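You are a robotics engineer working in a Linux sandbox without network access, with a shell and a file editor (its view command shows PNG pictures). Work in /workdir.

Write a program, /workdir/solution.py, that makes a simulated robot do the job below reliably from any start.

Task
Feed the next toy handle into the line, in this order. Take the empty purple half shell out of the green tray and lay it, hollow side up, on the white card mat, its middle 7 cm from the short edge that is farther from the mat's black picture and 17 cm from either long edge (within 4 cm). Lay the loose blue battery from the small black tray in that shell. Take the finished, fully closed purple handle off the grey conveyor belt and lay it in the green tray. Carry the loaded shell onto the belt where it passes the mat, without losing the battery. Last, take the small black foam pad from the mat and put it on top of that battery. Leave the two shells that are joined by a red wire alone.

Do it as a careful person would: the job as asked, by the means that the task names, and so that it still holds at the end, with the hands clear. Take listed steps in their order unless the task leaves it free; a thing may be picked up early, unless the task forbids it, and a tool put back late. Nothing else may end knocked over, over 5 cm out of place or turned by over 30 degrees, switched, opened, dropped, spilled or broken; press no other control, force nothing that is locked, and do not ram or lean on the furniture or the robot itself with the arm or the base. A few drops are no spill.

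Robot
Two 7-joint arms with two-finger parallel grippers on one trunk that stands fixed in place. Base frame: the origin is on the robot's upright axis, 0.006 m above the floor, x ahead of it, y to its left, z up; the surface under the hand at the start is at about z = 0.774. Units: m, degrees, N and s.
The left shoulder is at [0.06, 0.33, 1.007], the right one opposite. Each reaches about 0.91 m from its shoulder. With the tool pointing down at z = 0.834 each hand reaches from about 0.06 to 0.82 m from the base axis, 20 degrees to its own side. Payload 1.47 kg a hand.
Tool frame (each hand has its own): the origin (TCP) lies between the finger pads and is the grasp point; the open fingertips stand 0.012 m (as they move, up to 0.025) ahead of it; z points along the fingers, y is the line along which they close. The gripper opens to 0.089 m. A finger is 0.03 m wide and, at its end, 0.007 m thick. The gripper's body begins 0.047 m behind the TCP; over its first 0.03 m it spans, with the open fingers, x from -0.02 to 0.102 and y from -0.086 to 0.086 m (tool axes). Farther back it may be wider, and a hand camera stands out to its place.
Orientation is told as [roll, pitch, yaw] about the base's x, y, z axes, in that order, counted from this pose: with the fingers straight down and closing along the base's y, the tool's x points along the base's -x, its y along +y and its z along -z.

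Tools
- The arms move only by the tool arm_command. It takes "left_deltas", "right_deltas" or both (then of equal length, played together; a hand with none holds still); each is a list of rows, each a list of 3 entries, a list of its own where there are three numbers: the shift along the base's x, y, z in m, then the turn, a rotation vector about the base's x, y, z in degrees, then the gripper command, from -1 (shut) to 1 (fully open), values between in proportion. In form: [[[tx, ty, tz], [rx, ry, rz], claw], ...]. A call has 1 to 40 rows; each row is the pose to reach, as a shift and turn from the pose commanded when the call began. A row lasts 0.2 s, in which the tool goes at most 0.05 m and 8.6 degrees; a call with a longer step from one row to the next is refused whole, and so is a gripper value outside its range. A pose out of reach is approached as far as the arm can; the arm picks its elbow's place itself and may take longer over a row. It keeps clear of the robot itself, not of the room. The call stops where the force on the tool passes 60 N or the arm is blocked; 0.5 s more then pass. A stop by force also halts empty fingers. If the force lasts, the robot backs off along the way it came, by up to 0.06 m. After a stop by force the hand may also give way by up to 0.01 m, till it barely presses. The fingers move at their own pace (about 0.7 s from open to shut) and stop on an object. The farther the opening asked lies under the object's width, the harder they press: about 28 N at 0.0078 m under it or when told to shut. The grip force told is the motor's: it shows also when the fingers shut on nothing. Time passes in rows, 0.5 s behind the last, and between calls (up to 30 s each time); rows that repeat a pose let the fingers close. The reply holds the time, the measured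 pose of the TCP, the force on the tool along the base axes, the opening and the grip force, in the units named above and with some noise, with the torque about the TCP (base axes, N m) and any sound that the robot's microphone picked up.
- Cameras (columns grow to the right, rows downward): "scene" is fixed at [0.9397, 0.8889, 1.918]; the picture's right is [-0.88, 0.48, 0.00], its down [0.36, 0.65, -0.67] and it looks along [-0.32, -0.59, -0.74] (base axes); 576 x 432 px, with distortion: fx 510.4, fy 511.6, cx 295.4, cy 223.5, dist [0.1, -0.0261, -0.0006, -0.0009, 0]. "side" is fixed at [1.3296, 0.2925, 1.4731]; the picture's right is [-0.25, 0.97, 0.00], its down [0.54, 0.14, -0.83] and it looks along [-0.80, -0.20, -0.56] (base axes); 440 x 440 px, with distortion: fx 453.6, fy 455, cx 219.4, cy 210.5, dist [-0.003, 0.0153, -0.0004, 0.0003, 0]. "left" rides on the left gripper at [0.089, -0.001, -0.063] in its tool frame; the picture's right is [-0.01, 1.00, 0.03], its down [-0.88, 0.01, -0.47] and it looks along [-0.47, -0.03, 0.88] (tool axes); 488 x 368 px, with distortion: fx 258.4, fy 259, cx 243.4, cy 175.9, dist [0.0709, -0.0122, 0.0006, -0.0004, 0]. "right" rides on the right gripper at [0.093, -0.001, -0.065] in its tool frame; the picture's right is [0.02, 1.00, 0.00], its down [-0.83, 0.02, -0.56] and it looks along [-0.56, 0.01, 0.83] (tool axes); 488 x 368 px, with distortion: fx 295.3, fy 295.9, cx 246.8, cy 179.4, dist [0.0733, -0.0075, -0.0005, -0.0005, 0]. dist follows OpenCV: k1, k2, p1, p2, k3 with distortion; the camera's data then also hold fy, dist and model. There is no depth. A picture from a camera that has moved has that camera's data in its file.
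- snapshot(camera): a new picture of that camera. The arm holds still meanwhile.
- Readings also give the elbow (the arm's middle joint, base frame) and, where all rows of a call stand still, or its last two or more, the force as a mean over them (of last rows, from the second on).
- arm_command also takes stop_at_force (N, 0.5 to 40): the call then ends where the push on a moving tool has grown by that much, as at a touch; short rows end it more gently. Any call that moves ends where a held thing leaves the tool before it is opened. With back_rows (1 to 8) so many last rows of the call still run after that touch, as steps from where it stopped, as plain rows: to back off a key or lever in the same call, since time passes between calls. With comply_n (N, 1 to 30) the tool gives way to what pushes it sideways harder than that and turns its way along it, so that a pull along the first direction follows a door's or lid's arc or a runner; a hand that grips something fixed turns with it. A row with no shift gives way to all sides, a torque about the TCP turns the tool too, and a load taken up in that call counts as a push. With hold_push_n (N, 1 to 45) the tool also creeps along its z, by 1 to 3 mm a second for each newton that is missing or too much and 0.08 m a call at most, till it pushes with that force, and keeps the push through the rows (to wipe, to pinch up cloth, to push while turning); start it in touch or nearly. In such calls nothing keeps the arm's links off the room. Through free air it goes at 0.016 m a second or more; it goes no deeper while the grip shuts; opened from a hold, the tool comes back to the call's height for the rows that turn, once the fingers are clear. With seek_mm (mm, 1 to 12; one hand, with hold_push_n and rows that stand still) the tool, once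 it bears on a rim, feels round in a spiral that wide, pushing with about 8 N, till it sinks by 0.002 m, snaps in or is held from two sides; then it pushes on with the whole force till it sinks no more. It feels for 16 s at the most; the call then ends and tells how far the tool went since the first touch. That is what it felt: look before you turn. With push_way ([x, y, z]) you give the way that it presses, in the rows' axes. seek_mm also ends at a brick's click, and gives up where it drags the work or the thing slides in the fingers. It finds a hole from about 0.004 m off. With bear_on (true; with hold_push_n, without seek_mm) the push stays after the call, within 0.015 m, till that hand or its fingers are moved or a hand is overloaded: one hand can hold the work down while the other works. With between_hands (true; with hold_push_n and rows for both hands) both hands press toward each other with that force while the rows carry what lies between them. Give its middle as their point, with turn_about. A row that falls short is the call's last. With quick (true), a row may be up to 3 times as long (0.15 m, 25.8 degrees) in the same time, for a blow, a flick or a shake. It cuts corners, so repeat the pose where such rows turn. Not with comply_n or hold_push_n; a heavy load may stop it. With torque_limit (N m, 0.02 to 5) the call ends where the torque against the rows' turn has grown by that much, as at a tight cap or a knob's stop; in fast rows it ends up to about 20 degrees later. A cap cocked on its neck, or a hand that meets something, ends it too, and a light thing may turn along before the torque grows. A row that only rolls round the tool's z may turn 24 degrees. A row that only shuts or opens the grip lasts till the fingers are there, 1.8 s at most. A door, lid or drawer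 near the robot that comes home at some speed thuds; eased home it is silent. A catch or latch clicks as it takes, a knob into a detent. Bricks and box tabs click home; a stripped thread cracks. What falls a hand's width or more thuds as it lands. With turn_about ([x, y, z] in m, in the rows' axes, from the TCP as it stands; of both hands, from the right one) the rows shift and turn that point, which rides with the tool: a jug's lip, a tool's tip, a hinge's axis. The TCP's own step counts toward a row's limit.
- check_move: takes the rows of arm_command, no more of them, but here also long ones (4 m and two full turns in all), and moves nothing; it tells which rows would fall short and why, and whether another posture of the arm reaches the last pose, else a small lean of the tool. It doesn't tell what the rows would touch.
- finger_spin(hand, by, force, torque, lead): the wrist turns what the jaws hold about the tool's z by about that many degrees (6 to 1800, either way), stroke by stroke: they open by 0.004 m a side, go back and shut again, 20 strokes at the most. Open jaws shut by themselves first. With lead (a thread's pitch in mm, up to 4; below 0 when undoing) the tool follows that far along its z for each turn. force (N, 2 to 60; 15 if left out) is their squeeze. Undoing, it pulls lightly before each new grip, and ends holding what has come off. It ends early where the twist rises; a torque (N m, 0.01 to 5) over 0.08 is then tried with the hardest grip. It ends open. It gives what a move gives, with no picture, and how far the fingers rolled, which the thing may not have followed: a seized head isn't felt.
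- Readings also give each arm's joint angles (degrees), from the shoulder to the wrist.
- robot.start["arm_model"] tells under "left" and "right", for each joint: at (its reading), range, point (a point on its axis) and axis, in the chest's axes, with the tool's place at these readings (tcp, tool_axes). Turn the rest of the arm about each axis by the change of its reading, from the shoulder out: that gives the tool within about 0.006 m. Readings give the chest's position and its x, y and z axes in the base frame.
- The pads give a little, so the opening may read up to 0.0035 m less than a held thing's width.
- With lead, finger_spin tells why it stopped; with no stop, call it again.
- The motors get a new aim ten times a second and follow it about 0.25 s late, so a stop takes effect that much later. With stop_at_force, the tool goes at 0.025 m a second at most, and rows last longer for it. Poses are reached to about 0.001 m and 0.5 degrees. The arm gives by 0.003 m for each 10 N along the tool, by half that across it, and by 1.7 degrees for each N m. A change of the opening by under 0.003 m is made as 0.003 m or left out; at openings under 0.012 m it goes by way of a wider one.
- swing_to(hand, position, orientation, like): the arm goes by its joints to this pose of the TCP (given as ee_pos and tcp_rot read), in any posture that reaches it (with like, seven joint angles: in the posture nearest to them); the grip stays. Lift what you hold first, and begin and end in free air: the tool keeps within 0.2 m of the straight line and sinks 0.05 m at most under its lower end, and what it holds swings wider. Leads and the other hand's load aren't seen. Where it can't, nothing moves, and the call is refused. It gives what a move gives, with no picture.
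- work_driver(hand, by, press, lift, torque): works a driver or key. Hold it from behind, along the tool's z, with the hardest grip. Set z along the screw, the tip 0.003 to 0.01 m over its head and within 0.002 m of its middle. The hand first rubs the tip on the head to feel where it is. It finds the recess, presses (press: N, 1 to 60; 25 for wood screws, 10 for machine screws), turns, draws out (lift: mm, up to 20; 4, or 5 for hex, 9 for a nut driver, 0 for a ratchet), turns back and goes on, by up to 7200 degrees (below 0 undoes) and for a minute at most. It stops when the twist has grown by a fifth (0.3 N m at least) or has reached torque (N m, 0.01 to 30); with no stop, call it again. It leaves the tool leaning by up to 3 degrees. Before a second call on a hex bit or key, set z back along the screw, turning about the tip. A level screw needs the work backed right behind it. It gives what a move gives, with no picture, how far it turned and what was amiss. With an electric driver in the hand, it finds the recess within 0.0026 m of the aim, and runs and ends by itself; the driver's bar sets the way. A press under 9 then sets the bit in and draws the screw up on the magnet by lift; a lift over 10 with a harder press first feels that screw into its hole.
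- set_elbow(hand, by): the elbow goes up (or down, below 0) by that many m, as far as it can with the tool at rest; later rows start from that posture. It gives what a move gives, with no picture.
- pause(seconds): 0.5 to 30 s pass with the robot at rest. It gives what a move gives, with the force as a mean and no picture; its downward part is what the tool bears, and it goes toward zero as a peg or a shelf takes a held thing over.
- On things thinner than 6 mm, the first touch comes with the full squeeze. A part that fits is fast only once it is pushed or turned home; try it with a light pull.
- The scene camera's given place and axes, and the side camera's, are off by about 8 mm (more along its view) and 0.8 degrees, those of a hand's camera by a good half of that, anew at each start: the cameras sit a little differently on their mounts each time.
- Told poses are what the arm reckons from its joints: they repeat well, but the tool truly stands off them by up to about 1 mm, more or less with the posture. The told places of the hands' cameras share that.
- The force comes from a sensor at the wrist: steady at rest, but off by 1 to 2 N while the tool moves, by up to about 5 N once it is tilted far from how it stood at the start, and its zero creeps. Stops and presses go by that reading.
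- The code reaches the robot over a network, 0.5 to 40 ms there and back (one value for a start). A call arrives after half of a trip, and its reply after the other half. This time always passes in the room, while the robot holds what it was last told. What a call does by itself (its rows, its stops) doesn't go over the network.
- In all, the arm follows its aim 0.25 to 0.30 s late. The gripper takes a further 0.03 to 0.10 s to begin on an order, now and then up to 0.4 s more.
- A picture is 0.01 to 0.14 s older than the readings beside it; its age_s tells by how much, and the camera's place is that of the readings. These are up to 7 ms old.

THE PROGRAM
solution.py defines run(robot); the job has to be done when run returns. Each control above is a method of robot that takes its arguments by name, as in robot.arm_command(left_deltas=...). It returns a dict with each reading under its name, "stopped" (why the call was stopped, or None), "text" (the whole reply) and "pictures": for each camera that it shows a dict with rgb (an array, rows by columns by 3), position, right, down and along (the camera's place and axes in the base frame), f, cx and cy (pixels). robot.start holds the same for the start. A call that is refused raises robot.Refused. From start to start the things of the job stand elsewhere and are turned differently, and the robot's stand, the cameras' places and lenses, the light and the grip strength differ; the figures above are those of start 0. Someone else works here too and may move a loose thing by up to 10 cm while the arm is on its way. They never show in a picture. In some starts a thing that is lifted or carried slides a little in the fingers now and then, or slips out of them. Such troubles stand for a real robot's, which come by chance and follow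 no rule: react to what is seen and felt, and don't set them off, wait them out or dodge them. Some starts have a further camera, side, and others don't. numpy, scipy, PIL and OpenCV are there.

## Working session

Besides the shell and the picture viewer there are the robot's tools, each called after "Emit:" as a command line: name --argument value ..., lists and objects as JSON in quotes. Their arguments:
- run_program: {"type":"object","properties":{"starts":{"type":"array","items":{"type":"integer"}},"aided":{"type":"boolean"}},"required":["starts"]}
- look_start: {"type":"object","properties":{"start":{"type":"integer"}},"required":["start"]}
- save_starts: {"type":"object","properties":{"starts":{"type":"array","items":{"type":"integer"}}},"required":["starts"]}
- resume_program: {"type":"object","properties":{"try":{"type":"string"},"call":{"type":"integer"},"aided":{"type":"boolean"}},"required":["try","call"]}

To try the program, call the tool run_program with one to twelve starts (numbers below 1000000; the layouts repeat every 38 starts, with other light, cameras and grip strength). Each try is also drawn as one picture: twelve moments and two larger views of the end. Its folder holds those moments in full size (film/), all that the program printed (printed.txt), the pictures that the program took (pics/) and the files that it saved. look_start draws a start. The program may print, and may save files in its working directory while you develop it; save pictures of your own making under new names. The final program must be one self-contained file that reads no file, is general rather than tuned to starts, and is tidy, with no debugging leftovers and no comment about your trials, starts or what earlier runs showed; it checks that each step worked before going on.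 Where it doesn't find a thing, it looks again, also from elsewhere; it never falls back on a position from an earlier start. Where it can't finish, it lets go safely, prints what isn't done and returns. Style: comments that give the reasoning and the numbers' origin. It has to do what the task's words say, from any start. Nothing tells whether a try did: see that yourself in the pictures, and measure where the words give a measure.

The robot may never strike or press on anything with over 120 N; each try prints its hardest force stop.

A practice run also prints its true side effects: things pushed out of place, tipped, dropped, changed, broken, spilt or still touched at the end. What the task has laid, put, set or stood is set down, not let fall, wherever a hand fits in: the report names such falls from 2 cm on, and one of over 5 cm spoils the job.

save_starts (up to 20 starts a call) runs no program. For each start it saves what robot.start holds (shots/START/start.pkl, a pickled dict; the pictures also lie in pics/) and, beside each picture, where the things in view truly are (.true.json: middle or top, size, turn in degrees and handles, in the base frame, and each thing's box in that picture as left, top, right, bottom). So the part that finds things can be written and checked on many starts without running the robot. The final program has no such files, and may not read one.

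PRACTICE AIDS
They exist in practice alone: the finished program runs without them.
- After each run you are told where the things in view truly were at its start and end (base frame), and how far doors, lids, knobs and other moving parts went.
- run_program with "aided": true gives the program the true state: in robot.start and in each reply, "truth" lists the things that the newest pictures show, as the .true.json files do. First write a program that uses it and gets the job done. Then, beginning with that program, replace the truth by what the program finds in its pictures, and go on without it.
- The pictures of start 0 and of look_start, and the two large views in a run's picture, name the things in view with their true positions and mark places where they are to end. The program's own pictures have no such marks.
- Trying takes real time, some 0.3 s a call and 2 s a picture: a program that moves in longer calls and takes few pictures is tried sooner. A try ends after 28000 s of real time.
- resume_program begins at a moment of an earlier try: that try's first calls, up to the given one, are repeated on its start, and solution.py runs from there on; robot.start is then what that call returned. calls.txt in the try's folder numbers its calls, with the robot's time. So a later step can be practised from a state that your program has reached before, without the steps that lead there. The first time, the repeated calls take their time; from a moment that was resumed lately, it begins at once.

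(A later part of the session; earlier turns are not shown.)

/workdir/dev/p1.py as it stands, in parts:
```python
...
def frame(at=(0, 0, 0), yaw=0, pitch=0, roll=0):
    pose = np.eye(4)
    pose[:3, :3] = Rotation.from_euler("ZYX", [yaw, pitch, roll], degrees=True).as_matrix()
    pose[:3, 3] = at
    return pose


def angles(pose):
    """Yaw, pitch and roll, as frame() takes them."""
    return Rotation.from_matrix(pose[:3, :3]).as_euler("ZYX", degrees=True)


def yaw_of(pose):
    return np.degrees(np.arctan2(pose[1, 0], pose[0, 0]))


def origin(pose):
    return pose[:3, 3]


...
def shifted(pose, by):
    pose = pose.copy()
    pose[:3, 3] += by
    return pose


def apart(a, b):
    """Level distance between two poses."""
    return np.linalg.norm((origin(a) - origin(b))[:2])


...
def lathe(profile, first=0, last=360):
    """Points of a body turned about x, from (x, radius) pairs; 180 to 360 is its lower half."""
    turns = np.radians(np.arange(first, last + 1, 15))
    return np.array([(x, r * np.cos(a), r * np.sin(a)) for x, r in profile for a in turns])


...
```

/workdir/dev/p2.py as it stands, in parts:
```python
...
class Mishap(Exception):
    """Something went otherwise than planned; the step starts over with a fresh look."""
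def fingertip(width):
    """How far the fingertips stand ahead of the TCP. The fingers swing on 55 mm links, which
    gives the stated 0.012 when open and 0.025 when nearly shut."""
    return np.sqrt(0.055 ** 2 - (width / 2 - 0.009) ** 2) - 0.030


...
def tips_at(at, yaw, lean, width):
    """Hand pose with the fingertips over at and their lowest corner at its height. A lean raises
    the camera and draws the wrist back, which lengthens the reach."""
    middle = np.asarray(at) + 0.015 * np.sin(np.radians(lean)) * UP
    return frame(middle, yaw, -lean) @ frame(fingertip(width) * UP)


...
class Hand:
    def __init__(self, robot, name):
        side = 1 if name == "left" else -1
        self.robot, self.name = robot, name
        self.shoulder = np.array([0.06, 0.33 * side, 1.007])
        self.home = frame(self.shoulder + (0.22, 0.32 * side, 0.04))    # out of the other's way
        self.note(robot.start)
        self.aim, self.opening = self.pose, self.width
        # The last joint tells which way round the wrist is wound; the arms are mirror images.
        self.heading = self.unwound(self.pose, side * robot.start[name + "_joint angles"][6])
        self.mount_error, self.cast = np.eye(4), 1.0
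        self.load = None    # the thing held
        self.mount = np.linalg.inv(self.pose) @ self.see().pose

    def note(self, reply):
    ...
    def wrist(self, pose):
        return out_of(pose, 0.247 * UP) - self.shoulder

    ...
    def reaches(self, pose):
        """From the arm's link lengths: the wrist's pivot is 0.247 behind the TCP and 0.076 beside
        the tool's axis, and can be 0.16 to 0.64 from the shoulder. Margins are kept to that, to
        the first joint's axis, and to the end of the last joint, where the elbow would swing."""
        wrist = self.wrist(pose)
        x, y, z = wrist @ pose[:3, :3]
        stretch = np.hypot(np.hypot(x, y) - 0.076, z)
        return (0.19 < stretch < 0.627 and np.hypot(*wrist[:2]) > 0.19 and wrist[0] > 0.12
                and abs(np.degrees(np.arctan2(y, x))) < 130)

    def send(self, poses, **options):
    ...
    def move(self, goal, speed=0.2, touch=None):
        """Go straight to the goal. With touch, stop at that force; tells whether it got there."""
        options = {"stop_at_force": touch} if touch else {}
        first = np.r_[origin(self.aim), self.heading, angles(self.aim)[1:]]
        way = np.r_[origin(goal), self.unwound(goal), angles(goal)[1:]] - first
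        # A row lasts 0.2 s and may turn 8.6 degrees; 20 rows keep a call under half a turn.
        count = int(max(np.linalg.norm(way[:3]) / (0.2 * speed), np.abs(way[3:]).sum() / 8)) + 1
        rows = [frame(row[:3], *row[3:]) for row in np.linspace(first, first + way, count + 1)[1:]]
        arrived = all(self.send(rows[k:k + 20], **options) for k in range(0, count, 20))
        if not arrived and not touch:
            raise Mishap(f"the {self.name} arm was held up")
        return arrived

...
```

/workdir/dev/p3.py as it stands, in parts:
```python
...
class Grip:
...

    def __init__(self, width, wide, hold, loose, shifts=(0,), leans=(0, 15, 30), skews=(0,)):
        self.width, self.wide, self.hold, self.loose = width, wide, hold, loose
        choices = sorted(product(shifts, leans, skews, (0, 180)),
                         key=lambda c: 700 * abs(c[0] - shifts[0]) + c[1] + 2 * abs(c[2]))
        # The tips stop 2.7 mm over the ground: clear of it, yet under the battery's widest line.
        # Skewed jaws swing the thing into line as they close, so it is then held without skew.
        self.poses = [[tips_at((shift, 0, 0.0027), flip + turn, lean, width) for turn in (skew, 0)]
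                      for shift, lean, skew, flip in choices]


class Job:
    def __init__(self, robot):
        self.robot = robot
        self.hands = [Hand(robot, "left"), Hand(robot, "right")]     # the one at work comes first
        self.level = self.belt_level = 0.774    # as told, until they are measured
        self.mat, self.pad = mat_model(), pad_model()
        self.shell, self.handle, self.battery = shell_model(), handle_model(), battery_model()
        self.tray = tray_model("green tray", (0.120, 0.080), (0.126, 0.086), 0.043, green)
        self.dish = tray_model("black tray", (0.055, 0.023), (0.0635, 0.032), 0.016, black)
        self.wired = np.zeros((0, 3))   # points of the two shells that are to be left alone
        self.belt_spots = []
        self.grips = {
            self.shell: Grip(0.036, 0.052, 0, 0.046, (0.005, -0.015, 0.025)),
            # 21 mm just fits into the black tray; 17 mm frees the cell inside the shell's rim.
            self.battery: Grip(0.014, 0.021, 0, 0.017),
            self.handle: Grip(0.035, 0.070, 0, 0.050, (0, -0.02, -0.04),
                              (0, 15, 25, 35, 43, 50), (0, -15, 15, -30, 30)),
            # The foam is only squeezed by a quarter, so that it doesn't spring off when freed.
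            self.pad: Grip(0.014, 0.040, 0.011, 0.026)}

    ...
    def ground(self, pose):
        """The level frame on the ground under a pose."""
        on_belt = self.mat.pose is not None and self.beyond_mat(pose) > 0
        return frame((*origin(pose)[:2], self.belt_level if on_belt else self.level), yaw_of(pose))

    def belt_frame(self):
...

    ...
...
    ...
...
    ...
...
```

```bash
        """At the middle of the mat's far long edge, with x out onto the belt that passes there."""
        side = -np.sign(into(self.mat.pose, (0, 0, self.level))[1])
        return self.mat.pose @ frame((0, side * MAT_EDGE, 0), side * 90)

    def beyond_mat(self, pose):
        return into(self.belt_frame(), origin(pose))[0]

    def inside(self, tray, pose):
        x, y, _ = np.abs(into(tray.pose, origin(pose)))
        return x < tray.length / 2 and y < tray.width / 2

    def others(self, thing):
        """Points of the purple things that must not be taken for this thing, nor touched."""
        points = [self.wired]
        for other in (self.shell, self.handle):
            if other.pose is not None and thing.colour is purple and other is not thing:
                points.append(out_of(other.pose, box(np.linspace(-0.085, 0.085, 18),
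                                                     (-0.015, 0, 0.015), (0, 0.015))))
        return np.vstack(points)

    def may_be(self, thing, pose):
        """Whether something that looks like the thing can be it, going by where it is."""
        if thing.colour in (purple, blue):
            if np.any(np.linalg.norm((self.others(thing) - origin(pose))[:, :2], axis=1) < 0.008):
                return False
        return thing is not self.handle or thing.pose is not None or self.beyond_mat(pose) > 0

    def obstacles(self, thing):
        """Points that the gripper must stay clear of while it handles the thing."""
        points = [self.others(thing)]
        for hand in self.hands:
            column = lathe([(x, 0.09) for x in np.arange(0, 0.3, 0.03)])[:, ::-1]
            points.append(column + (*hand.shoulder[:2], self.level))
        # The green tray's inner wall leans out by 6 mm on its way up.
        for lean in (0, 0.002, 0.004, 0.006):
            x, y, z = 0.117 + lean, 0.077 + lean, (lean / 0.006 - 1) * self.tray.rest
            points += [out_of(self.tray.pose, box(np.linspace(-x, x, 30), (-y, y), (z,))),
                       out_of(self.tray.pose, box((-x, x), np.linspace(-y, y, 20), (z,)))]
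        return np.vstack(points)

    # ---- getting about

    def clear(self, hand):
        """Straight up to the height at which the hand can travel."""
        missing = self.level + TRAVEL - origin(hand.aim)[2]
        if missing > 0.005:
            hand.rise(missing)

    def park(self, hand):
        if apart(hand.aim, hand.home) > 0.01:
            self.clear(hand)
            # Up and in first, so that the way out passes well over the control box.
            hand.move(frame((hand.shoulder[0] + 0.36, (origin(hand.aim)[1] + hand.shoulder[1]) / 2,
                             origin(hand.home)[2])))
            hand.move(hand.home)

    def use(self, hand):
        if hand is not self.hands[0]:
            self.park(self.hands[0])
            self.hands.reverse()

    def go(self, hand, goal, speed=0.2):
        """Up, across and down to a pose in free air; a short way is gone straight."""
        self.use(hand)
        if apart(hand.aim, goal) > 0.02 or abs(hand.unwound(goal) - hand.heading) > 15:
            self.clear(hand)
            over = self.level + TRAVEL - origin(goal)[2]
            if over > 0.005:
                hand.move(shifted(goal, over * UP), speed)
        hand.move(goal, speed)

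    # ---- looking

    def look(self, at, distance, turn=0):
        """A hand camera's view of the ground at a pose, if it can be along the pose's x (plus
        turn). None if no hand gets there."""
        spot = origin(self.ground(at))
        choices = []
        for rank, hand in enumerate(self.hands):
            for yaw, lean in product(range(0, 360, 15), (0, 15, 30, 45)):
                pose = frame((0, 0, 0), yaw_of(at) + turn + yaw, -lean)
                # The spot goes a little over the picture's middle, away from the fingers.
                pose = shifted(pose, spot - out_of(pose @ hand.mount, (0, -0.1 * distance, distance)))
                if hand.reaches(pose):
                    effort = (40 * rank + abs(wrap(yaw, 180)) + lean / 2
                              + abs(hand.unwound(pose) - hand.heading) / 20)
                    choices.append((effort, hand, pose))
        if not choices:
            return None
        _, hand, pose = min(choices, key=lambda choice: choice[0])
        self.go(hand, pose)
        if not hand.load:
            hand.grip(OPEN)
        return hand.see()

    def fixed_views(self):
        for name in ("scene", "side"):
            if name in self.robot.start["pictures"]:
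                yield View(self.robot.snapshot(camera=name)["pictures"][name])

    def wide_views(self, near, radius):
        """Ever more views of an area."""
        if radius > 0.45:   # more than a hand camera takes in
            yield from self.fixed_views()
        for x, y in ((0, 0), (0, -0.2), (0, 0.2), (0.2, 0), (-0.15, 0)):
            view = self.look(frame(origin(near) + (x, y, 0)), 0.4)
            if view:
                yield view
        if not self.hands[0].load:
            self.park(self.hands[0])
        yield from self.fixed_views()

    def guesses(self, thing, view, near, radius):
        """Poses within the radius at which the thing may lie, best first."""
        middle = out_of(self.ground(near), thing.rest * UP)
        poses = [self.ground(pose) @ frame(thing.rest * UP, 0, thing.pitch)
                 for match, pose in search(thing, view, middle, radius) if match > 0.28]
        return [pose for pose in poses if self.may_be(thing, pose)]

    def spot(self, thing, view, near, radius):
        """Look for the thing in one view and note its pose. Tells whether it is there."""
        lying = np.array([0.01, 0.01, 0.0003, 10, 0.2, 0.5])
        askew = np.array([0.01, 0.01, 0.006, 10, 4, 4])     # propped on something, or level unknown
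        for guess in self.guesses(thing, view, near, radius):
            pose, share = fit(thing, guess, [view], lying)
            if share < 0.7:
                pose, share = fit(thing, guess, [view], askew, (20, 12, 6, 3, 2))
            if share > 0.55:
                thing.pose = pose
                return True
        return False

    def find(self, thing, near=None, radius=0.35):
        """Look for the thing where it was, then ever more widely round there (or round near, the
        first time). Returns a close view of it."""
        def places():
            if thing.pose is not None:
                yield middle
            for wide in self.wide_views(middle, radius):
                yield from self.guesses(thing, wide, middle, radius)

        middle = near if thing.pose is None else thing.pose
        for place in places():
            for _ in range(3):
                view = self.look(place, 0.19 + thing.length / 2)
                if not view or not self.spot(thing, view, place, 0.13):
                    break
                if apart(thing.pose, place) < 0.06:
                    return view
                place = thing.pose
        raise Mishap(f"the {thing.name} is nowhere to be seen")

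    def feel_level(self, hand, spot):
        """Height of the ground at a free spot, by touching it with shut fingers."""
        tips = spot @ tips_at((0, 0, 0), 0, 0, 0)
        self.go(hand, shifted(tips, 0.025 * UP))
        hand.grip(0)
        if hand.move(shifted(tips, -0.02 * UP), 0.012, TOUCH):
            raise Mishap("no ground was felt where it was seen")
        level = origin(hand.pose)[2] - fingertip(0)
        hand.rise(0.02)
        return level

    # ---- taking and laying down

    def plan(self, thing, start, goals):
        """The best hand, grasp (as taken, as held) and goal for bringing the thing from the
        ground frame start to one of the ground frames goals; None if there is none."""
        def possible(hand, pose, opening):
            return (hand.reaches(pose) and hand.reaches(shifted(pose, (TRAVEL - 0.025) * UP))
                    and room(pose, opening, obstacles) > 0.003)

        grip, obstacles = self.grips[thing], self.obstacles(thing)
        for (taken, held), hand in product(grip.poses, self.hands):
            if possible(hand, start @ taken, grip.wide):
                for goal in goals:
                    if possible(hand, goal @ held, grip.loose):
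                        return hand, taken, held, goal
        return None

    def both_ways(self, goals, thing):
        """Each goal either way round, the smaller turn first."""
        return [pose for goal in goals
                for pose in sorted((goal, goal @ frame(yaw=180)),
                                   key=lambda way: abs(wrap(yaw_of(way) - yaw_of(thing.pose))))]

    def take(self, thing, hand, taken):
        grip = self.grips[thing]
        self.go(hand, shifted(self.ground(thing.pose) @ taken, HOVER * UP))
        before = thing.pose
        if (not self.spot(thing, hand.see(), before, 0.02) or apart(thing.pose, before) > 0.012
                or abs(wrap(yaw_of(thing.pose) - yaw_of(before), thing.period)) > 15):
            raise Mishap(f"the {thing.name} was moved")
        if abs(wrap(yaw_of(thing.pose) - yaw_of(before))) > 90:
            thing.pose = thing.pose @ frame(yaw=180)
        grasp = self.ground(thing.pose) @ taken
        hand.grip(grip.wide)
        if thing is self.battery and self.dish.pose is not None and self.inside(self.dish, grasp):
            self.sink_into_dish(hand, grasp)
        else:
            hand.move(shifted(grasp, 0.9 * HOVER * UP))
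            hand.move(grasp, 0.025, TOUCH)
        if origin(hand.pose)[2] > origin(grasp)[2] + 0.3 * thing.rest:
            raise Mishap(f"the fingers didn't get down beside the {thing.name}")
        hand.grip(grip.hold)
        if not hand.holds() or (grip.hold == 0 and abs(hand.width / grip.width - 1) > 0.16):
            hand.grip(grip.wide)
            raise Mishap(f"the fingers didn't close on the {thing.name}")
        hand.load = thing

    def sink_into_dish(self, hand, grasp):
        """The black tray's floor is hardly wider than the opened fingers. Wherever one lands on
        its sloping wall, the hand edges toward the middle line, rolling the battery along."""
        offset = into(self.dish.pose, origin(grasp))[1]
        skew = wrap(yaw_of(grasp) - yaw_of(self.dish.pose), 180)
        whole = abs(offset) + 0.015 * np.radians(abs(skew)) + 1e-6     # way of a finger's corner
        height = 0.018
        for way in (0.0025, 0.0045, 0.0065, 0.009, 0.012, 0.016):
            part = min(way / whole, 1)
            goal = shifted(grasp, -part * offset * self.dish.pose[:3, 1]) @ frame(yaw=-part * skew)
            hand.move(shifted(goal, height * UP), 0.05)
            hand.move(goal, 0.012, TOUCH)
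            height = origin(hand.pose)[2] - origin(goal)[2] + 0.001
            if height < 0.0022 or part == 1:
                break

    def let_go(self, hand):
        thing, hand.load = hand.load, None
        hand.grip(self.grips[thing].loose)
        hand.rise(0.03, 0.04)

    def lay(self, hand, held, goal):
        """Lower the load at the goal until it is felt to bear, and let go."""
        thing, pose = hand.load, goal @ held
        self.go(hand, shifted(pose, 0.02 * UP), 0.15)
        hand.move(shifted(pose, -0.007 * UP), 0.012, TOUCH)
        thing.pose = goal
        self.let_go(hand)

    def bring(self, thing, goals):
        """Take the thing toward one of the goals; returns hand, grasp as held and goal with the
        thing still in the hand. Where no one grasp does for both ends, the goal is a free place
        on the way, from which the next round goes on."""
        start, goals = self.ground(thing.pose), self.both_ways(goals, thing)
        plan = self.plan(thing, start, goals)
        if not plan:
            belt = self.belt_frame()
            along = into(belt, origin(goals[0]))[1]
            stops = [self.ground(belt @ frame((0.12, along + shift, 0), yaw))
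                     for shift in (0.15, 0.05, 0.25) for yaw in (0, 20, -20, 40, 60)]
            plan = self.plan(thing, start, [stop for stop in self.both_ways(stops, thing)
                                            if self.plan(thing, stop, goals)])
        if not plan:
            raise Mishap(f"no hand can get at the {thing.name}")
        hand, taken, held, goal = plan
        self.take(thing, hand, taken)
        return hand, held, goal

    def draw_from_wall(self):
        """No finger fits between the shell and the tray's wall. So one corner of the shut, leaning
        fingers is dipped 8 mm into the battery bay and draws the shell to the tray's middle.
        Upright fingers would wedge between the bay's ribs, which are one finger's width apart."""
        corner = out_of(self.shell.pose, (BAY, 0, -0.008))
        across = self.ground(self.shell.pose)[:3, 1]
        way = across * (across @ (origin(self.tray.pose) - corner))
        # Best is the camera toward the wall: the steep side of the fingers then leads.
        best = np.degrees(np.arctan2(-way[1], -way[0]))
        obstacles = self.obstacles(self.shell)
        for turn, hand in product((0, 20, -20, 40, -40, 65, -65, 90, -90), self.hands):
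            # Leaning 30 degrees, the fingers cut the rim's plane from 5 mm behind that corner to
            # 14 mm before it, and the middle of their tips is 13 mm before it.
            pose = frame(corner, best + turn) @ tips_at((0.0085, 0, 0), 0, 30, 0)
            if (all(hand.reaches(shifted(pose, by)) for by in (0, way, 0.08 * UP, way + 0.08 * UP))
                    and room(pose, 0, obstacles) > 0):
                break
        else:
            raise Mishap("no hand can get at the shell")
        self.go(hand, shifted(pose, 0.06 * UP))
        before = self.shell.pose
        if not self.spot(self.shell, hand.see(), before, 0.02) or apart(self.shell.pose, before) > 0.008:
            raise Mishap("the shell was moved")
        hand.grip(0)
        if not hand.move(pose, 0.025, TOUCH):
            hand.rise(0.001)
        hand.move(shifted(hand.aim, way), 0.025, 2 * TOUCH)
        # Back off the shell's wall, so that it isn't lifted along.
        hand.move(shifted(hand.aim, -0.004 * way / np.linalg.norm(way)), 0.02)
        hand.rise(0.03, 0.04)

    # ---- the steps; each looks, and either finds its work done (True) or does something about it

    def survey(self):
        """Find the mat and the green tray, measure the bench's height, calibrate the cameras."""
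        for hand in self.hands:
            self.park(hand)
        bench = frame((0.5, 0, 0))  # with the radius below, all that the hands reach
        self.find(self.mat, bench, 0.6)
        spot = frame(out_of(self.mat.pose, SHELL_SPOT), yaw_of(self.belt_frame()))
        levels = []
        for hand in list(self.hands):
            self.go(hand, shifted(spot, 0.07 * UP))
            hand.grip(0.04)
            if not hand.calibrate():
                raise Mishap(f"the {hand.name} camera doesn't see its fingers")
            levels.append(self.feel_level(hand, spot))
            spot[2, 3] = self.level = self.belt_level = np.mean(levels)
            if len(levels) == 1:
                self.note_wired(self.find(self.mat))
        self.find(self.tray, bench, 0.6)
        return True

    def note_wired(self, view):
        """Whatever is purple on the mat before the work begins is the wired pair."""
        grid = out_of(self.mat.pose, box(np.arange(-0.26, 0.26, 0.004), np.arange(-0.17, 0.17, 0.004),
                                         (0.015,))).reshape(130, -1, 3)
        mask = (sample(purple(view), view.project(grid)) > 0).astype(np.uint8)
        # Opening the mask takes out the thin blue lines of the picture.
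        points = grid[cv2.morphologyEx(mask, cv2.MORPH_OPEN, np.ones((3, 3), np.uint8)) > 0]
        self.wired = np.vstack([points, points + 0.01 * UP])

    def shell_to_mat(self):
        view = self.find(self.shell, self.tray.pose, 0.2)
        if apart(self.shell.pose, self.tray.pose) < 0.15:
            self.spot(self.tray, view, self.tray.pose, 0.12)
        spot = self.mat.pose @ frame(SHELL_SPOT, 90)
        if apart(self.shell.pose, spot) < 0.02:
            return True
        goals = [spot @ frame(yaw=yaw) for yaw in (0, 15, -15)]
        if self.inside(self.tray, self.shell.pose) and not self.plan(
                self.shell, self.ground(self.shell.pose), self.both_ways(goals, self.shell)):
            self.draw_from_wall()
        else:
            self.lay(*self.bring(self.shell, goals))
        return False

    def bay(self):
        """Where the battery's middle is when it lies in the cradle, 8 mm under the rim."""
        return self.shell.pose @ frame((BAY, 0, -0.008))

    def loaded(self):
        """Look at the shell; tells whether the battery lies in its bay."""
        view = self.find(self.shell)
        pose, share = fit(self.battery, self.bay(), [view], np.array([0.004, 0.002, 0.0003, 3, 0.3, 0.1]))
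        if share > 0.6 and apart(pose, self.bay()) < 0.005:
            self.battery.pose = pose
            return True
        return False

    def battery_to_shell(self):
        if self.battery.pose is not None and self.loaded():
            return True
        between = frame((origin(self.shell.pose) + origin(self.tray.pose)) / 2)
        view = self.find(self.battery, between, 0.4)
        self.spot(self.dish, view, self.battery.pose, 0.06)
        # The fingers don't fit into the cradle: they stop just over its ribs, at the height of
        # the rim, and the battery settles the last centimetre.
        seat = frame((BAY, 0, 0.0138))
        hand, held, goal = self.bring(self.battery, [self.ground(self.shell.pose) @ seat])
        self.place_on(self.shell, seat, hand, held, goal)
        return False

    def place_on(self, base, seat, hand, held, goal):
        """Put the load at seat, a frame over the ground under base, to within a millimetre: from
        just over it, one picture shows both base and how the load sits in the fingers."""
        thing = hand.load
        for _ in range(4):
            self.go(hand, shifted(goal @ held, 0.04 * UP), 0.15)
            view = hand.see()
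            sits = np.linalg.inv(held) @ frame(thing.rest * UP)
            pose, share = fit(thing, hand.pose @ sits, [view], np.array([0.004, 0.0003, 0.0003, 0.3, 1, 0.1]),
                              (24, 12, 6, 3, 2))
            slid = into(hand.pose @ sits, origin(pose))[0] if share > 0.5 and thing is self.battery else 0
            view.hidden |= view.cover([np.vstack(thing.solid(pose))], 8)
            before = base.pose
            there = self.spot(base, view, before, 0.02) and apart(base.pose, before) < 0.006
            if not there:
                self.find(base)
            ways = [self.ground(base.pose) @ seat @ frame(yaw=yaw) for yaw in (0, 180)]
            ways = [way for way in ways if hand.reaches(way @ held)] or ways
            goal = min(ways, key=lambda way: abs(wrap(yaw_of(way) - yaw_of(goal))))
            if there:
                break
        pose = goal @ frame((-slid, 0, 0)) @ held
        hand.move(shifted(pose, 0.01 * UP), 0.08)
        hand.move(pose, 0.01, TOUCH)
        thing.pose = goal
        self.let_go(hand)

    def handle_to_tray(self):
        view = self.find(self.handle, self.belt_frame() @ frame((0.15, 0, 0)), 0.46)
        if apart(self.handle.pose, self.tray.pose) < 0.2:
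            self.spot(self.tray, view, self.tray.pose, 0.12)
        if all(self.inside(self.tray, self.handle.pose @ frame((x, 0, 0))) for x in (-0.09, 0.09)):
            return True
        goals = [self.ground(self.tray.pose @ frame((x, 0, 0), yaw))
                 for x in (0, 0.015, -0.015) for yaw in (0, 14, -14, 28, -28)]
        self.lay(*self.bring(self.handle, goals))
        return False

    def shell_to_belt(self):
        if not self.belt_spots:
            self.choose_belt_spots()
        if not self.battery_to_shell():
            return False
        if min(apart(self.shell.pose, spot) for spot in self.belt_spots) < 0.015:
            return True
        self.lay(*self.bring(self.shell, self.belt_spots))
        return False

    def choose_belt_spots(self):
        belt = self.belt_frame()
        hand = min(self.hands, key=lambda hand: apart(frame(hand.shoulder), self.mat.pose))
        spots = [belt @ frame((out, along, 0), yaw) for out in np.arange(0.15, 0.055, -0.01)
                 for along in (-0.05, 0, 0.05) for yaw in (90, -90)]
        spots = [spot for spot in spots if hand.reaches(shifted(spot, TRAVEL * UP + 0.015 * belt[:3, 0]))]
        self.belt_level = self.feel_level(hand, spots[0])
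        self.belt_spots = [self.ground(spot) for spot in spots]

    def pad_to_battery(self):
        if self.pad.pose is not None:
            self.find(self.shell)
            return True
        self.find(self.pad, self.mat.pose, 0.3)
        seat = frame((BAY, 0, 0.0168))
        hand, held, goal = self.bring(self.pad, [self.ground(self.shell.pose) @ seat])
        self.place_on(self.shell, seat, hand, held, goal)
        return False

    def recover(self):
        """Put down whatever is still held, right where it is, and get the hand clear."""
        hand = self.hands[0]
        try:
            if hand.load:
                hand.load.pose = hand.pose
                hand.move(shifted(hand.aim, (self.level + 0.02 - origin(hand.aim)[2]) * UP), 0.025, TOUCH)
                self.let_go(hand)
            self.clear(hand)
        except (Mishap, self.robot.Refused) as trouble:
            print("While getting clear:", trouble)

    def complete(self, step):
        for _ in range(TRIES):
            try:
                if step():
                    return True
            except (Mishap, self.robot.Refused) as trouble:
                print("Trying again:", trouble)
                self.recover()
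        return False


def run(robot):
    job = Job(robot)
    steps = [("find the mat and the green tray", job.survey),
             ("lay the empty shell on the mat", job.shell_to_mat),
             ("lay the battery in the shell", job.battery_to_shell),
             ("lay the finished handle in the green tray", job.handle_to_tray),
             ("carry the loaded shell onto the belt", job.shell_to_belt),
             ("put the foam pad on the battery", job.pad_to_battery)]
    while steps and job.complete(steps[0][1]):
        steps.pop(0)
    job.complete(lambda: job.park(job.hands[0]) or True)
    print("Not done: " + "; ".join(words for words, _ in steps) if steps else "All steps are done.")
EOF
cat > dev/wrap.py <<'EOF'


# ======================= development logging =======================
import pickle, traceback, time
np.set_printoptions(precision=4,suppress=True,linewidth=220)
_LOG=open('log.txt','w'); _PICS=[]; _T={}; _J=[None]; _LAST={}
_NAMES={'shell':'spare back shell','battery':'spare battery','handle':'finished handle number eleven','pad':'foam pad','green tray':'shell tray','black tray':'small parts tray','mat':'card mat_top'}
def _log(*a): _LOG.write(' '.join(map(str,a))+'\n'); _LOG.flush()
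_print=print
def print(*a): _log('KEY PRINT',*a); _print(*a)
def _upd(d):
    for t in d.get('truth',[]): _T[t['name']+('_top' if 'top' in t else '')]=t
def _true(name):
    t=_T.get(_NAMES.get(name))
    if not t: return None
    if 'corners' in t:
        K=np.array(t['corners']); e=max((K[1]-K[0],K[2]-K[1]),key=np.linalg.norm); return frame(t['centre'],np.degrees(np.arctan2(e[1],e[0])))
    if name=='mat': return frame(t['top'],t['yaw']%180)
    return frame(t['centre'],t['yaw']+90)@frame({'shell':(-.0004,0,.0093),'handle':(-.0033,0,0),'green tray':(0,0,.022),'black tray':(0,0,.009)}.get(name,(0,0,0)))
class _Spy:
    def __init__(s,r): s.r=r; s.Refused=r.Refused; s.start=r.start; _upd(r.start); _LAST.update({k:v for k,v in r.start.items() if k!='pictures'})
    def __getattr__(s,n): return getattr(s.r,n)
    def arm_command(s,**kw):
        h='left' if 'left_deltas' in kw else 'right'; L=s.r.arm_command(**kw); _upd(L); _LAST.update(L)
        _log(' ',h[0],L['time'],'n',len(kw[h+'_deltas']),L[h+'_ee_pos'],np.round(angles(frame((0,0,0),*L[h+'_tcp_rot'][::-1])@frame(yaw=180))).astype(int),'w',L[h+'_width'],L[h+'_finger_force'],'F',L[h+'_wrist_force'],'q',np.round(L[h+'_joint angles']).astype(int),'T' if 'stop_at_force' in kw else '',('TOUCH' if 'as was asked' in L['stopped'] else 'KEY '+L['stopped']) if L['stopped'] else '',*['KEY '+k+str(v) for k,v in L.items() if not k.startswith(('left_','right_','left joints','right joints','chest','t','pictures','stopped'))])
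        return L
    def snapshot(s,camera):
        d=s.r.snapshot(camera=camera); _upd(d); J=_J[0]; x={}
        if J:
            x={'level':J.level,'belt_level':J.belt_level,'poses':{t.name:t.pose for t in vars(J).values() if isinstance(t,Thing)}}
            for h in J.hands:
                if h.name==camera: x.update(mount_error=h.mount_error,cast=h.cast,hand=h.pose,width=h.width,load=h.load and h.load.name)
        tag='/'.join(f.name for f in traceback.extract_stack()[:-1] if f.name in vars(Job) or f.name=='calibrate').replace('complete/','')
        _PICS.append((camera,tag,{**_LAST,**d,**x,'fits':[],'T':dict(_T)})); _log('snap',len(_PICS)-1,camera,tag)
        if x.get('load') and _true(x['load']) is not None: _log('    in hand',x['load'],np.round(into(x['hand'],origin(_true(x['load'])))*1e3,1),_T[_NAMES[x['load']]].get('tilt'))
        return d
_fit=fit
def fit(thing,pose,views,*a,**k):
    P,q=_fit(thing,pose,views,*a,**k); t=_true(thing.name)
    _log('    fit',thing.name,'q %.2f'%q,origin(P),np.round(angles(P),1),*(['err',np.round(into(t,origin(P))*1e3,1),'%.1f'%wrap(yaw_of(P)-yaw_of(t),thing.period)] if t is not None else []))
    _PICS[-1][2]['fits'].append((thing.name,thing.solid(P),q,P)); return P,q
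_search=search
def search(thing,*a):
    f=_search(thing,*a); _log('    search',thing.name,*['%.2f %s'%(m,np.round(origin(p)[:2],3)) for m,p in f if m>.15]); return f
_complete=Job.complete
def complete(self,step):
    _J[0]=self; r=_complete(self,step); _log('KEY STEP',step.__name__,r,'t',_LAST['time']); return r
Job.complete=complete
_run=run
def run(robot):
    try: _run(_Spy(robot))
    except Exception: _log('KEY',traceback.format_exc()); raise
    finally: pickle.dump(_PICS,open('log.pkl','wb'))
EOF
cat > dev/padaid.py <<'EOF'
_spot=Job.spot; _find=Job.find
def spot(self,thing,view,near,radius):
    if thing is not self.pad: return _spot(self,thing,view,near,radius)
    thing.pose=_true('pad'); return True
def find(self,thing,near=None,radius=0.35):
    if thing is not self.pad: return _find(self,thing,near,radius)
    self.look(self.mat.pose@frame((0.1,0,0),90),0.3)
    for t in (0,90): v=self.look(_true('pad'),0.18,t)
    thing.pose=_true('pad'); return v
Job.spot=spot; Job.find=find
EOF
cat > dev/mk <<'EOF'
#!/bin/bash
cd /workdir; cat dev/p1.py dev/p2.py dev/p3.py > dev/sol.py
cp dev/sol.py solution.py; for f in "$@"; do cat dev/$f.py >> solution.py; done; python3 -m py_compile solution.py && wc -l dev/sol.py
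EOF
chmod +x dev/mk; dev/mk wrap padaid
cat > tmp/t4.py <<'EOF'
import sys; sys.path.insert(0,'dev')
from util import *
from sol import *
import time
class R:
    Refused=Exception
    def __init__(s,d): s.start=d
    def snapshot(s,camera): return s.start
def setup(s):
    T=truth(s); J=Job(R(start(s))); J.level=J.belt_level=T['card mat_top']['top'][2]
    J.mat.pose=frame(T['card mat_top']['top'],T['card mat_top']['yaw']%180); J.tray.pose=frame(np.array(T['shell tray_top']['top'])+.043*UP,T['shell tray_top']['yaw']+90)
    for th,n in((J.shell,'spare back shell'),(J.handle,'finished handle number eleven'),(J.battery,'spare battery')): th.pose=frame(T[n]['centre'],T[n]['yaw']+90)
    J.shell.pose=shifted(J.shell.pose,.009*UP); J.hands.reverse(); J.take=lambda *a:None
    return J
class Stop(Exception): pass
def desc(hand,held,goal): return '%s lean %d x %d yaw %d'%(hand.name[0],-angles(held)[1],out_of(held,(0,0,-.0245))[0]*1e3,yaw_of(goal@held))
if __name__=='__main__':
  rng=np.random.default_rng(0)
  for s in range(38):
    J=setup(s); out=[]
    def go(hand,pose): out.append('drag %s %d'%(hand.name[0],yaw_of(pose))); raise Stop
    J.go=go
    try: J.draw_from_wall()
    except Stop: pass
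    except Mishap: out.append('NODRAG')
    J.shell.pose=frame(origin(J.tray.pose),yaw_of(J.shell.pose)); spot=J.mat.pose@frame(SHELL_SPOT,90)
    try: p=J.bring(J.shell,[spot@frame(yaw=y) for y in(0,15,-15)]); out.append(desc(*p)+(' RELAY' if apart(p[2],spot)>.01 else ''))
    except Mishap: out.append('NOSHELL')
    J.shell.pose=spot
    goals=[J.ground(J.tray.pose@frame((x,0,0),y)) for x in(0,.015,-.015) for y in(0,14,-14,28,-28)]
    t=time.time()
    try: p=J.bring(J.handle,goals); out.append(desc(*p)+(' RELAY' if apart(p[2],J.tray.pose)>.05 else ''))
    except Mishap: out.append('NOHANDLE')
    J.feel_level=lambda h,sp:J.level
    try: J.choose_belt_spots(); out.append('belt %.2f'%J.beyond_mat(J.belt_spots[0]))
    except IndexError: out.append('NOBELT')
    print(s,' | '.join(out),'%.1f'%(time.time()-t))
EOF
python3 tmp/t4.py
```

```text
966 dev/sol.py
0 drag l -79 | r lean 0 x -15 yaw -3 | l lean 24 x 0 yaw 10 | belt 0.12 0.0
1 drag r 79 | r lean 0 x 5 yaw -2 | r lean 24 x 0 yaw -10 | belt 0.13 0.0
2 drag r 92 | r lean 0 x 5 yaw 3 | l lean 0 x -20 yaw 3 | belt 0.15 0.0
3 drag r -75 | r lean 0 x 5 yaw 4 | l lean 24 x 0 yaw -12 | belt 0.15 0.0
4 drag r -83 | r lean 0 x 5 yaw 1 | l lean 14 x 0 yaw -21 | belt 0.15 0.0
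5 drag r 86 | l lean 0 x 5 yaw -2 | l lean 14 x 0 yaw -4 | belt 0.15 0.0
6 drag r -105 | r lean 0 x 5 yaw -4 | l lean 24 x 0 yaw -15 | belt 0.11 0.0
7 drag r 84 | r lean 0 x 5 yaw 3 | l lean 24 x 0 yaw -34 | belt 0.13 0.0
8 drag r 85 | r lean 0 x 5 yaw -1 | l lean 24 x 0 yaw -5 | belt 0.12 0.0
9 drag r 86 | r lean 0 x 5 yaw -1 | l lean 24 x 0 yaw -4 | belt 0.12 0.0
10 drag r -92 | r lean 0 x 5 yaw 6 | l lean 0 x -20 yaw -17 | belt 0.15 0.0
11 drag r 97 | r lean 0 x 5 yaw 6 | l lean 0 x 0 yaw 7 | belt 0.15 0.0
12 drag r -92 | r lean 0 x 5 yaw 0 | l lean 14 x 0 yaw -17 | belt 0.15 0.0
13 drag r 98 | NOSHELL | l lean 24 x 0 yaw -144 | belt 0.15 0.0
14 drag r -78 | r lean 0 x 5 yaw 6 | l lean 14 x 0 yaw -1 | belt 0.15 0.0
15 drag r 92 | r lean 0 x 5 yaw 7 | l lean 35 x 0 yaw -11 | belt 0.10 0.0
16 drag r 102 | r lean 0 x 5 yaw 2 | l lean 14 x 0 yaw -15 | belt 0.15 0.0
17 drag r -91 | r lean 0 x 5 yaw -1 | l lean 24 x 0 yaw -1 | belt 0.15 0.0
18 drag r -91 | r lean 0 x 5 yaw 5 | l lean 0 x 0 yaw -1 | belt 0.15 0.0
19 drag r -88 | l lean 0 x 5 yaw -3 | l lean 42 x 0 yaw 1 | belt 0.06 0.0
20 drag r -87 | r lean 0 x 5 yaw 4 | l lean 35 x 0 yaw 2 | belt 0.15 0.0
21 drag r -86 | r lean 0 x 5 yaw 2 | r lean 35 x 0 yaw 3 | belt 0.15 0.0
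22 drag l -48 | l lean 14 x 5 yaw 2 | l lean 14 x 0 yaw -98 | belt 0.15 0.0
23 drag r 78 | r lean 0 x 5 yaw -2 | l lean 14 x 0 yaw -12 | belt 0.13 0.0
24 drag r 89 | l lean 14 x 5 yaw 0 | l lean 14 x 0 yaw -1 | belt 0.15 0.0
25 drag r -87 | r lean 0 x 5 yaw 7 | r lean 42 x -19 yaw 16 | belt 0.15 0.0
26 drag l -154 | r lean 14 x 4 yaw -4 | l lean 35 x 0 yaw -104 | belt 0.10 0.0
27 drag r 82 | r lean 0 x 5 yaw -2 | l lean 35 x 0 yaw 6 | belt 0.11 0.0
28 drag r -95 | r lean 0 x 5 yaw -5 | l lean 24 x 0 yaw -5 | belt 0.12 0.0
29 drag r 103 | r lean 0 x 5 yaw 3 | l lean 14 x 0 yaw -15 | belt 0.15 0.0
30 drag r 97 | r lean 0 x 5 yaw 6 | l lean 0 x 0 yaw 7 | belt 0.15 0.0
31 drag r 87 | r lean 0 x 5 yaw -2 | l lean 24 x 0 yaw -3 | belt 0.10 0.0
32 drag r 89 | r lean 0 x 5 yaw -4 | r lean 42 x -19 yaw 13 | NOBELT 0.0
33 drag r -92 | r lean 0 x 5 yaw -1 | l lean 24 x 0 yaw -2 | belt 0.13 0.0
34 drag r 89 | r lean 0 x 5 yaw 7 | l lean 14 x 0 yaw -14 | belt 0.15 0.0
35 drag r -81 | l lean 0 x 5 yaw 5 | l lean 14 x 0 yaw 8 | belt 0.15 0.0
36 drag r 95 | r lean 0 x 5 yaw 0 | l lean 14 x 0 yaw 5 | belt 0.15 0.0
37 drag r -87 | l lean 0 x 5 yaw 2 | l lean 0 x 0 yaw 2 | belt 0.15 0.0
```

```bash
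cd /workdir && python3 - <<'EOF'
s=open('dev/p3.py').read()
s=s.replace("leans=(0, 15, 30), skews","leans=(0, 12, -10, 20, 30), skews")
s=s.replace("700 * abs(c[0] - shifts[0]) + c[1] + 2 * abs(c[2]))","700 * abs(c[0] - shifts[0]) + max(c[1], -1.5 * c[1]) + 2 * abs(c[2]))")
s=s.replace("(0, 15, 25, 35, 43, 50)","(0, 15, -10, 25, 35, 43, 50)")
s=s.replace("lathe([(x, 0.09) for","lathe([(x, 0.12) for")
a=s.index('    def choose_belt_spots'); b=s.index('    def pad_to_battery')
s=s[:a]+'''    def choose_belt_spot(self):
        """A place in front of the mat, as near to the belt's middle (15 cm out) as lets the pad be
        brought there, too: along the belt, or else across it, where a leaning hand gets farther."""
        belt = self.belt_frame()
        spots = [self.ground(belt @ frame((out, along, 0), yaw))
                 for yaw, least in ((90, 0.1), (-90, 0.1), (0, 0.13))
                 for out in np.arange(0.16, least - 0.005, -0.01) for along in (-0.05, 0, 0.05)]
        plan = self.plan(self.pad, self.ground(self.mat.pose @ frame((0.1, 0, 0))), spots)
        if not plan:
            raise Mishap("no hand reaches the belt")
        hand, _, held, spot = plan
        spot = shifted(spot, -0.01 * belt[:3, 0])   # some reach to spare
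        self.belt_level = self.feel_level(hand, spot @ frame(yaw=yaw_of(held)), -angles(held)[1])
        self.belt_spot = self.ground(spot)

'''+s[b:]
s=s.replace('''        if not self.belt_spots:
            self.choose_belt_spots()''','''        if self.belt_spot is None:
            self.choose_belt_spot()''')
s=s.replace('''min(apart(self.shell.pose, spot) for spot in self.belt_spots) < 0.015''','apart(self.shell.pose, self.belt_spot) < 0.015')
s=s.replace('self.bring(self.shell, self.belt_spots)','self.bring(self.shell, [self.belt_spot])').replace('self.belt_spots = []','self.belt_spot = None')
s=s.replace('''    def feel_level(self, hand, spot):''','''    def feel_level(self, hand, spot, lean=0):''').replace("tips_at((0, 0, 0), 0, 0, 0)","tips_at((0, 0, 0), 0, lean, 0)").replace("level = origin(hand.pose)[2] - fingertip(0)","level = (origin(spot) + origin(hand.pose) - origin(tips))[2]")
open('dev/p3.py','w').write(s)
s=open('dev/p2.py').read()
s=s.replace('''        self.load = None    # the thing held
''','''        self.load = None    # the thing held
        self.shunned = []   # poses that the arm turned out not to get to
''')
s=s.replace('''                and abs(np.degrees(np.arctan2(y, x))) < 130)''','''                and abs(np.degrees(np.arctan2(y, x))) < 130
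                and all(np.linalg.norm(wrist - self.wrist(bad)) > 0.02 for bad in self.shunned))''')
s=s.replace('''            raise Mishap(f"the {self.name} arm was held up")''','''            self.shunned.append(goal)
            raise Mishap(f"the {self.name} arm was held up")''')
open('dev/p2.py','w').write(s)
s=open('tmp/t4.py').read()
s=s.replace("J.feel_level=lambda h,sp:J.level","J.feel_level=lambda h,sp,l:out.append('lean %d'%l) or J.level").replace("choose_belt_spots","choose_belt_spot").replace("belt_spots[0]","belt_spot").replace("IndexError","Mishap")
open('tmp/t4.py','w').write(s)
EOF
dev/mk wrap padaid; python3 tmp/t4.py | egrep 'NO|RELAY|^(13|19|32|22|26|24|30|15) '
cat > dev/key <<'EOF'
#!/bin/bash
cd /workdir/runs; n=${1:-$(ls | tail -1 | cut -d_ -f1)}
for d in ${n}_*; do echo "== $d: $(grep 'KEY STEP' $d/log.txt | awk '{printf "%s:%s@%d ", substr($3,1,9), substr($4,1,1), $6}')"; grep -n KEY $d/log.txt | grep -v 'KEY STEP' | grep -v 'All steps' | sed -E 's/: +[lr] [0-9.]+ n .*KEY/: /' | cut -c1-170 | head -${2:-8}; done
EOF
chmod +x dev/key
```

```text
975 dev/sol.py
13 drag r 98 | r lean -10 x 4 yaw -1 | l lean 24 x 0 yaw -144 | lean 0 | belt 0.15 0.0
15 drag r 92 | r lean 0 x 5 yaw 7 | l lean 35 x 0 yaw -11 | lean 0 | belt 0.11 0.0
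19 drag r -88 | l lean 0 x 5 yaw -3 | l lean 42 x 0 yaw -150 | lean 12 | belt 0.13 0.0
22 drag l -48 | l lean 12 x 5 yaw 2 | l lean 14 x 0 yaw -98 | lean 0 | belt 0.15 0.0
24 drag r 89 | l lean 12 x 5 yaw 0 | l lean 14 x 0 yaw -1 | lean 0 | belt 0.15 0.0
26 drag l -154 | l lean 11 x 4 yaw -4 | l lean 35 x 0 yaw -104 | lean 0 | belt 0.10 0.0
30 drag r 97 | r lean 0 x 5 yaw 6 | l lean 0 x 0 yaw 7 | lean 0 | belt 0.15 0.0
32 drag r 89 | r lean 0 x 5 yaw -4 | r lean 42 x -19 yaw 13 | lean 19 | belt 0.14 0.0
```

Emit:
run_program --starts '[2]' --aided true

```text
start 2: the program ran to its end; ended at 130 s after 90 calls; force stops 0; side effects: shell was dropped, not set down; picture: runs/009_start2/film.png
truly, at the start (base frame, m): spare back shell middle [0.422, -0.211, 0.795], turned -87.0 degrees; card mat top [0.382, 0.271, 0.787], turned -86.0 degrees; spare battery middle [0.409, -0.038, 0.794], turned -117.0 degrees; finished handle number eleven middle [0.723, 0.138, 0.801], turned -46.0 degrees; shell tray top [0.411, -0.271, 0.787], turned -87.0 degrees; conveyor belt top [0.709, 0.237, 0.784], turned -88.0 degrees; foam pad middle [0.422, 0.365, 0.792]; wire tool rest middle [0.449, -0.123, 0.812], turned -83.0 degrees; toy handle number one power button middle [0.412, 0.199, 0.81], slid to -0.0 (shut 0.0, open 0.001); toy handle number one mode button middle [0.397, 0.197, 0.809], slid to -0.0 (shut 0.0, open 0.001); toy handle number one plus button middle [0.384, 0.195, 0.808], slid to -0.0 (shut 0.0, open 0.001); toy handle number one minus button middle [0.37, 0.194, 0.808], slid to -0.0 (shut 0.0, open 0.001); front shell middle [0.39, 0.196, 0.798], turned -83.0 degrees; battery middle [0.403, 0.243, 0.798], turned -79.0 degrees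; small parts tray middle [0.426, -0.042, 0.794], turned -84.0 degrees; toy handle number one middle [0.391, 0.24, 0.794], turned -79.0 degrees
truly, at the end (base frame, m): spare back shell middle [0.459, -0.244, 0.816], turned 161.0 degrees; card mat top [0.382, 0.271, 0.787], turned -86.0 degrees; spare battery middle [0.409, -0.038, 0.794], turned -117.0 degrees; finished handle number eleven middle [0.723, 0.138, 0.801], turned -46.0 degrees; shell tray top [0.411, -0.27, 0.787], turned -87.0 degrees; conveyor belt top [0.709, 0.237, 0.784], turned -88.0 degrees; foam pad middle [0.422, 0.365, 0.792]; crumpled wad of tape middle [0.243, 0.537, 0.838], turned -16.0 degrees; main switch middle [0.443, -0.623, 0.858], turned to 45.0 degrees (shut -45.0, open 45.0); direction switch middle [0.441, -0.573, 0.858], turned to -30.0 degrees (shut -30.0, open 30.0); round parts dish middle [0.368, 0.785, 0.843], turned -88.0 degrees; foam tray middle [0.376, 0.663, 0.811], turned -85.0 degrees; speed dial middle [0.439, -0.524, 0.858], turned to 0.0 degrees (shut -90.0, open 90.0); emergency stop knob middle [0.494, -0.617, 0.868], slid to 0.0 (shut 0.0, open 0.008); flat strip of tape middle [0.246, 0.509, 0.787], turned -103.0 degrees; stop button middle [0.437, -0.469, 0.853], slid to -0.0 (shut 0.0, open 0.004)
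truly, parts that move: toy handle number one power button slides from 0 (shut) to 1 (open) mm: -0 at the start, -0 to -0 on the way, -0 at the end; toy handle number one mode button slides from 0 (shut) to 1 (open) mm: -0 at the start, -0 to -0 on the way, -0 at the end; toy handle number one plus button slides from 0 (shut) to 1 (open) mm: -0 at the start, -0 to -0 on the way, -0 at the end; toy handle number one minus button slides from 0 (shut) to 1 (open) mm: -0 at the start, -0 to -0 on the way, -0 at the end; start button slides from 0 (shut) to 4 (open) mm: -0 at the start, -0 to -0 on the way, -0 at the end; stop button slides from 0 (shut) to 4 (open) mm: -0 at the start, -0 to -0 on the way, -0 at the end; main switch turns from -45 (shut) to 45 (open) degrees: 45 at the start, 45 to 45 on the way, 45 at the end; direction switch turns from -30 (shut) to 30 (open) degrees: -30 at the start, -30 to -30 on the way, -30 at the end
Trying again: the shell was moved
Trying again: the shell was moved
Trying again: the shell was moved
Trying again: the shell was moved
Trying again: the shell was moved
Trying again: the shell was moved
Not done: lay the empty shell on the mat; lay the battery in the shell; lay the finished handle in the green tray; carry the loaded shell onto the belt; put the foam pad on the battery
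```

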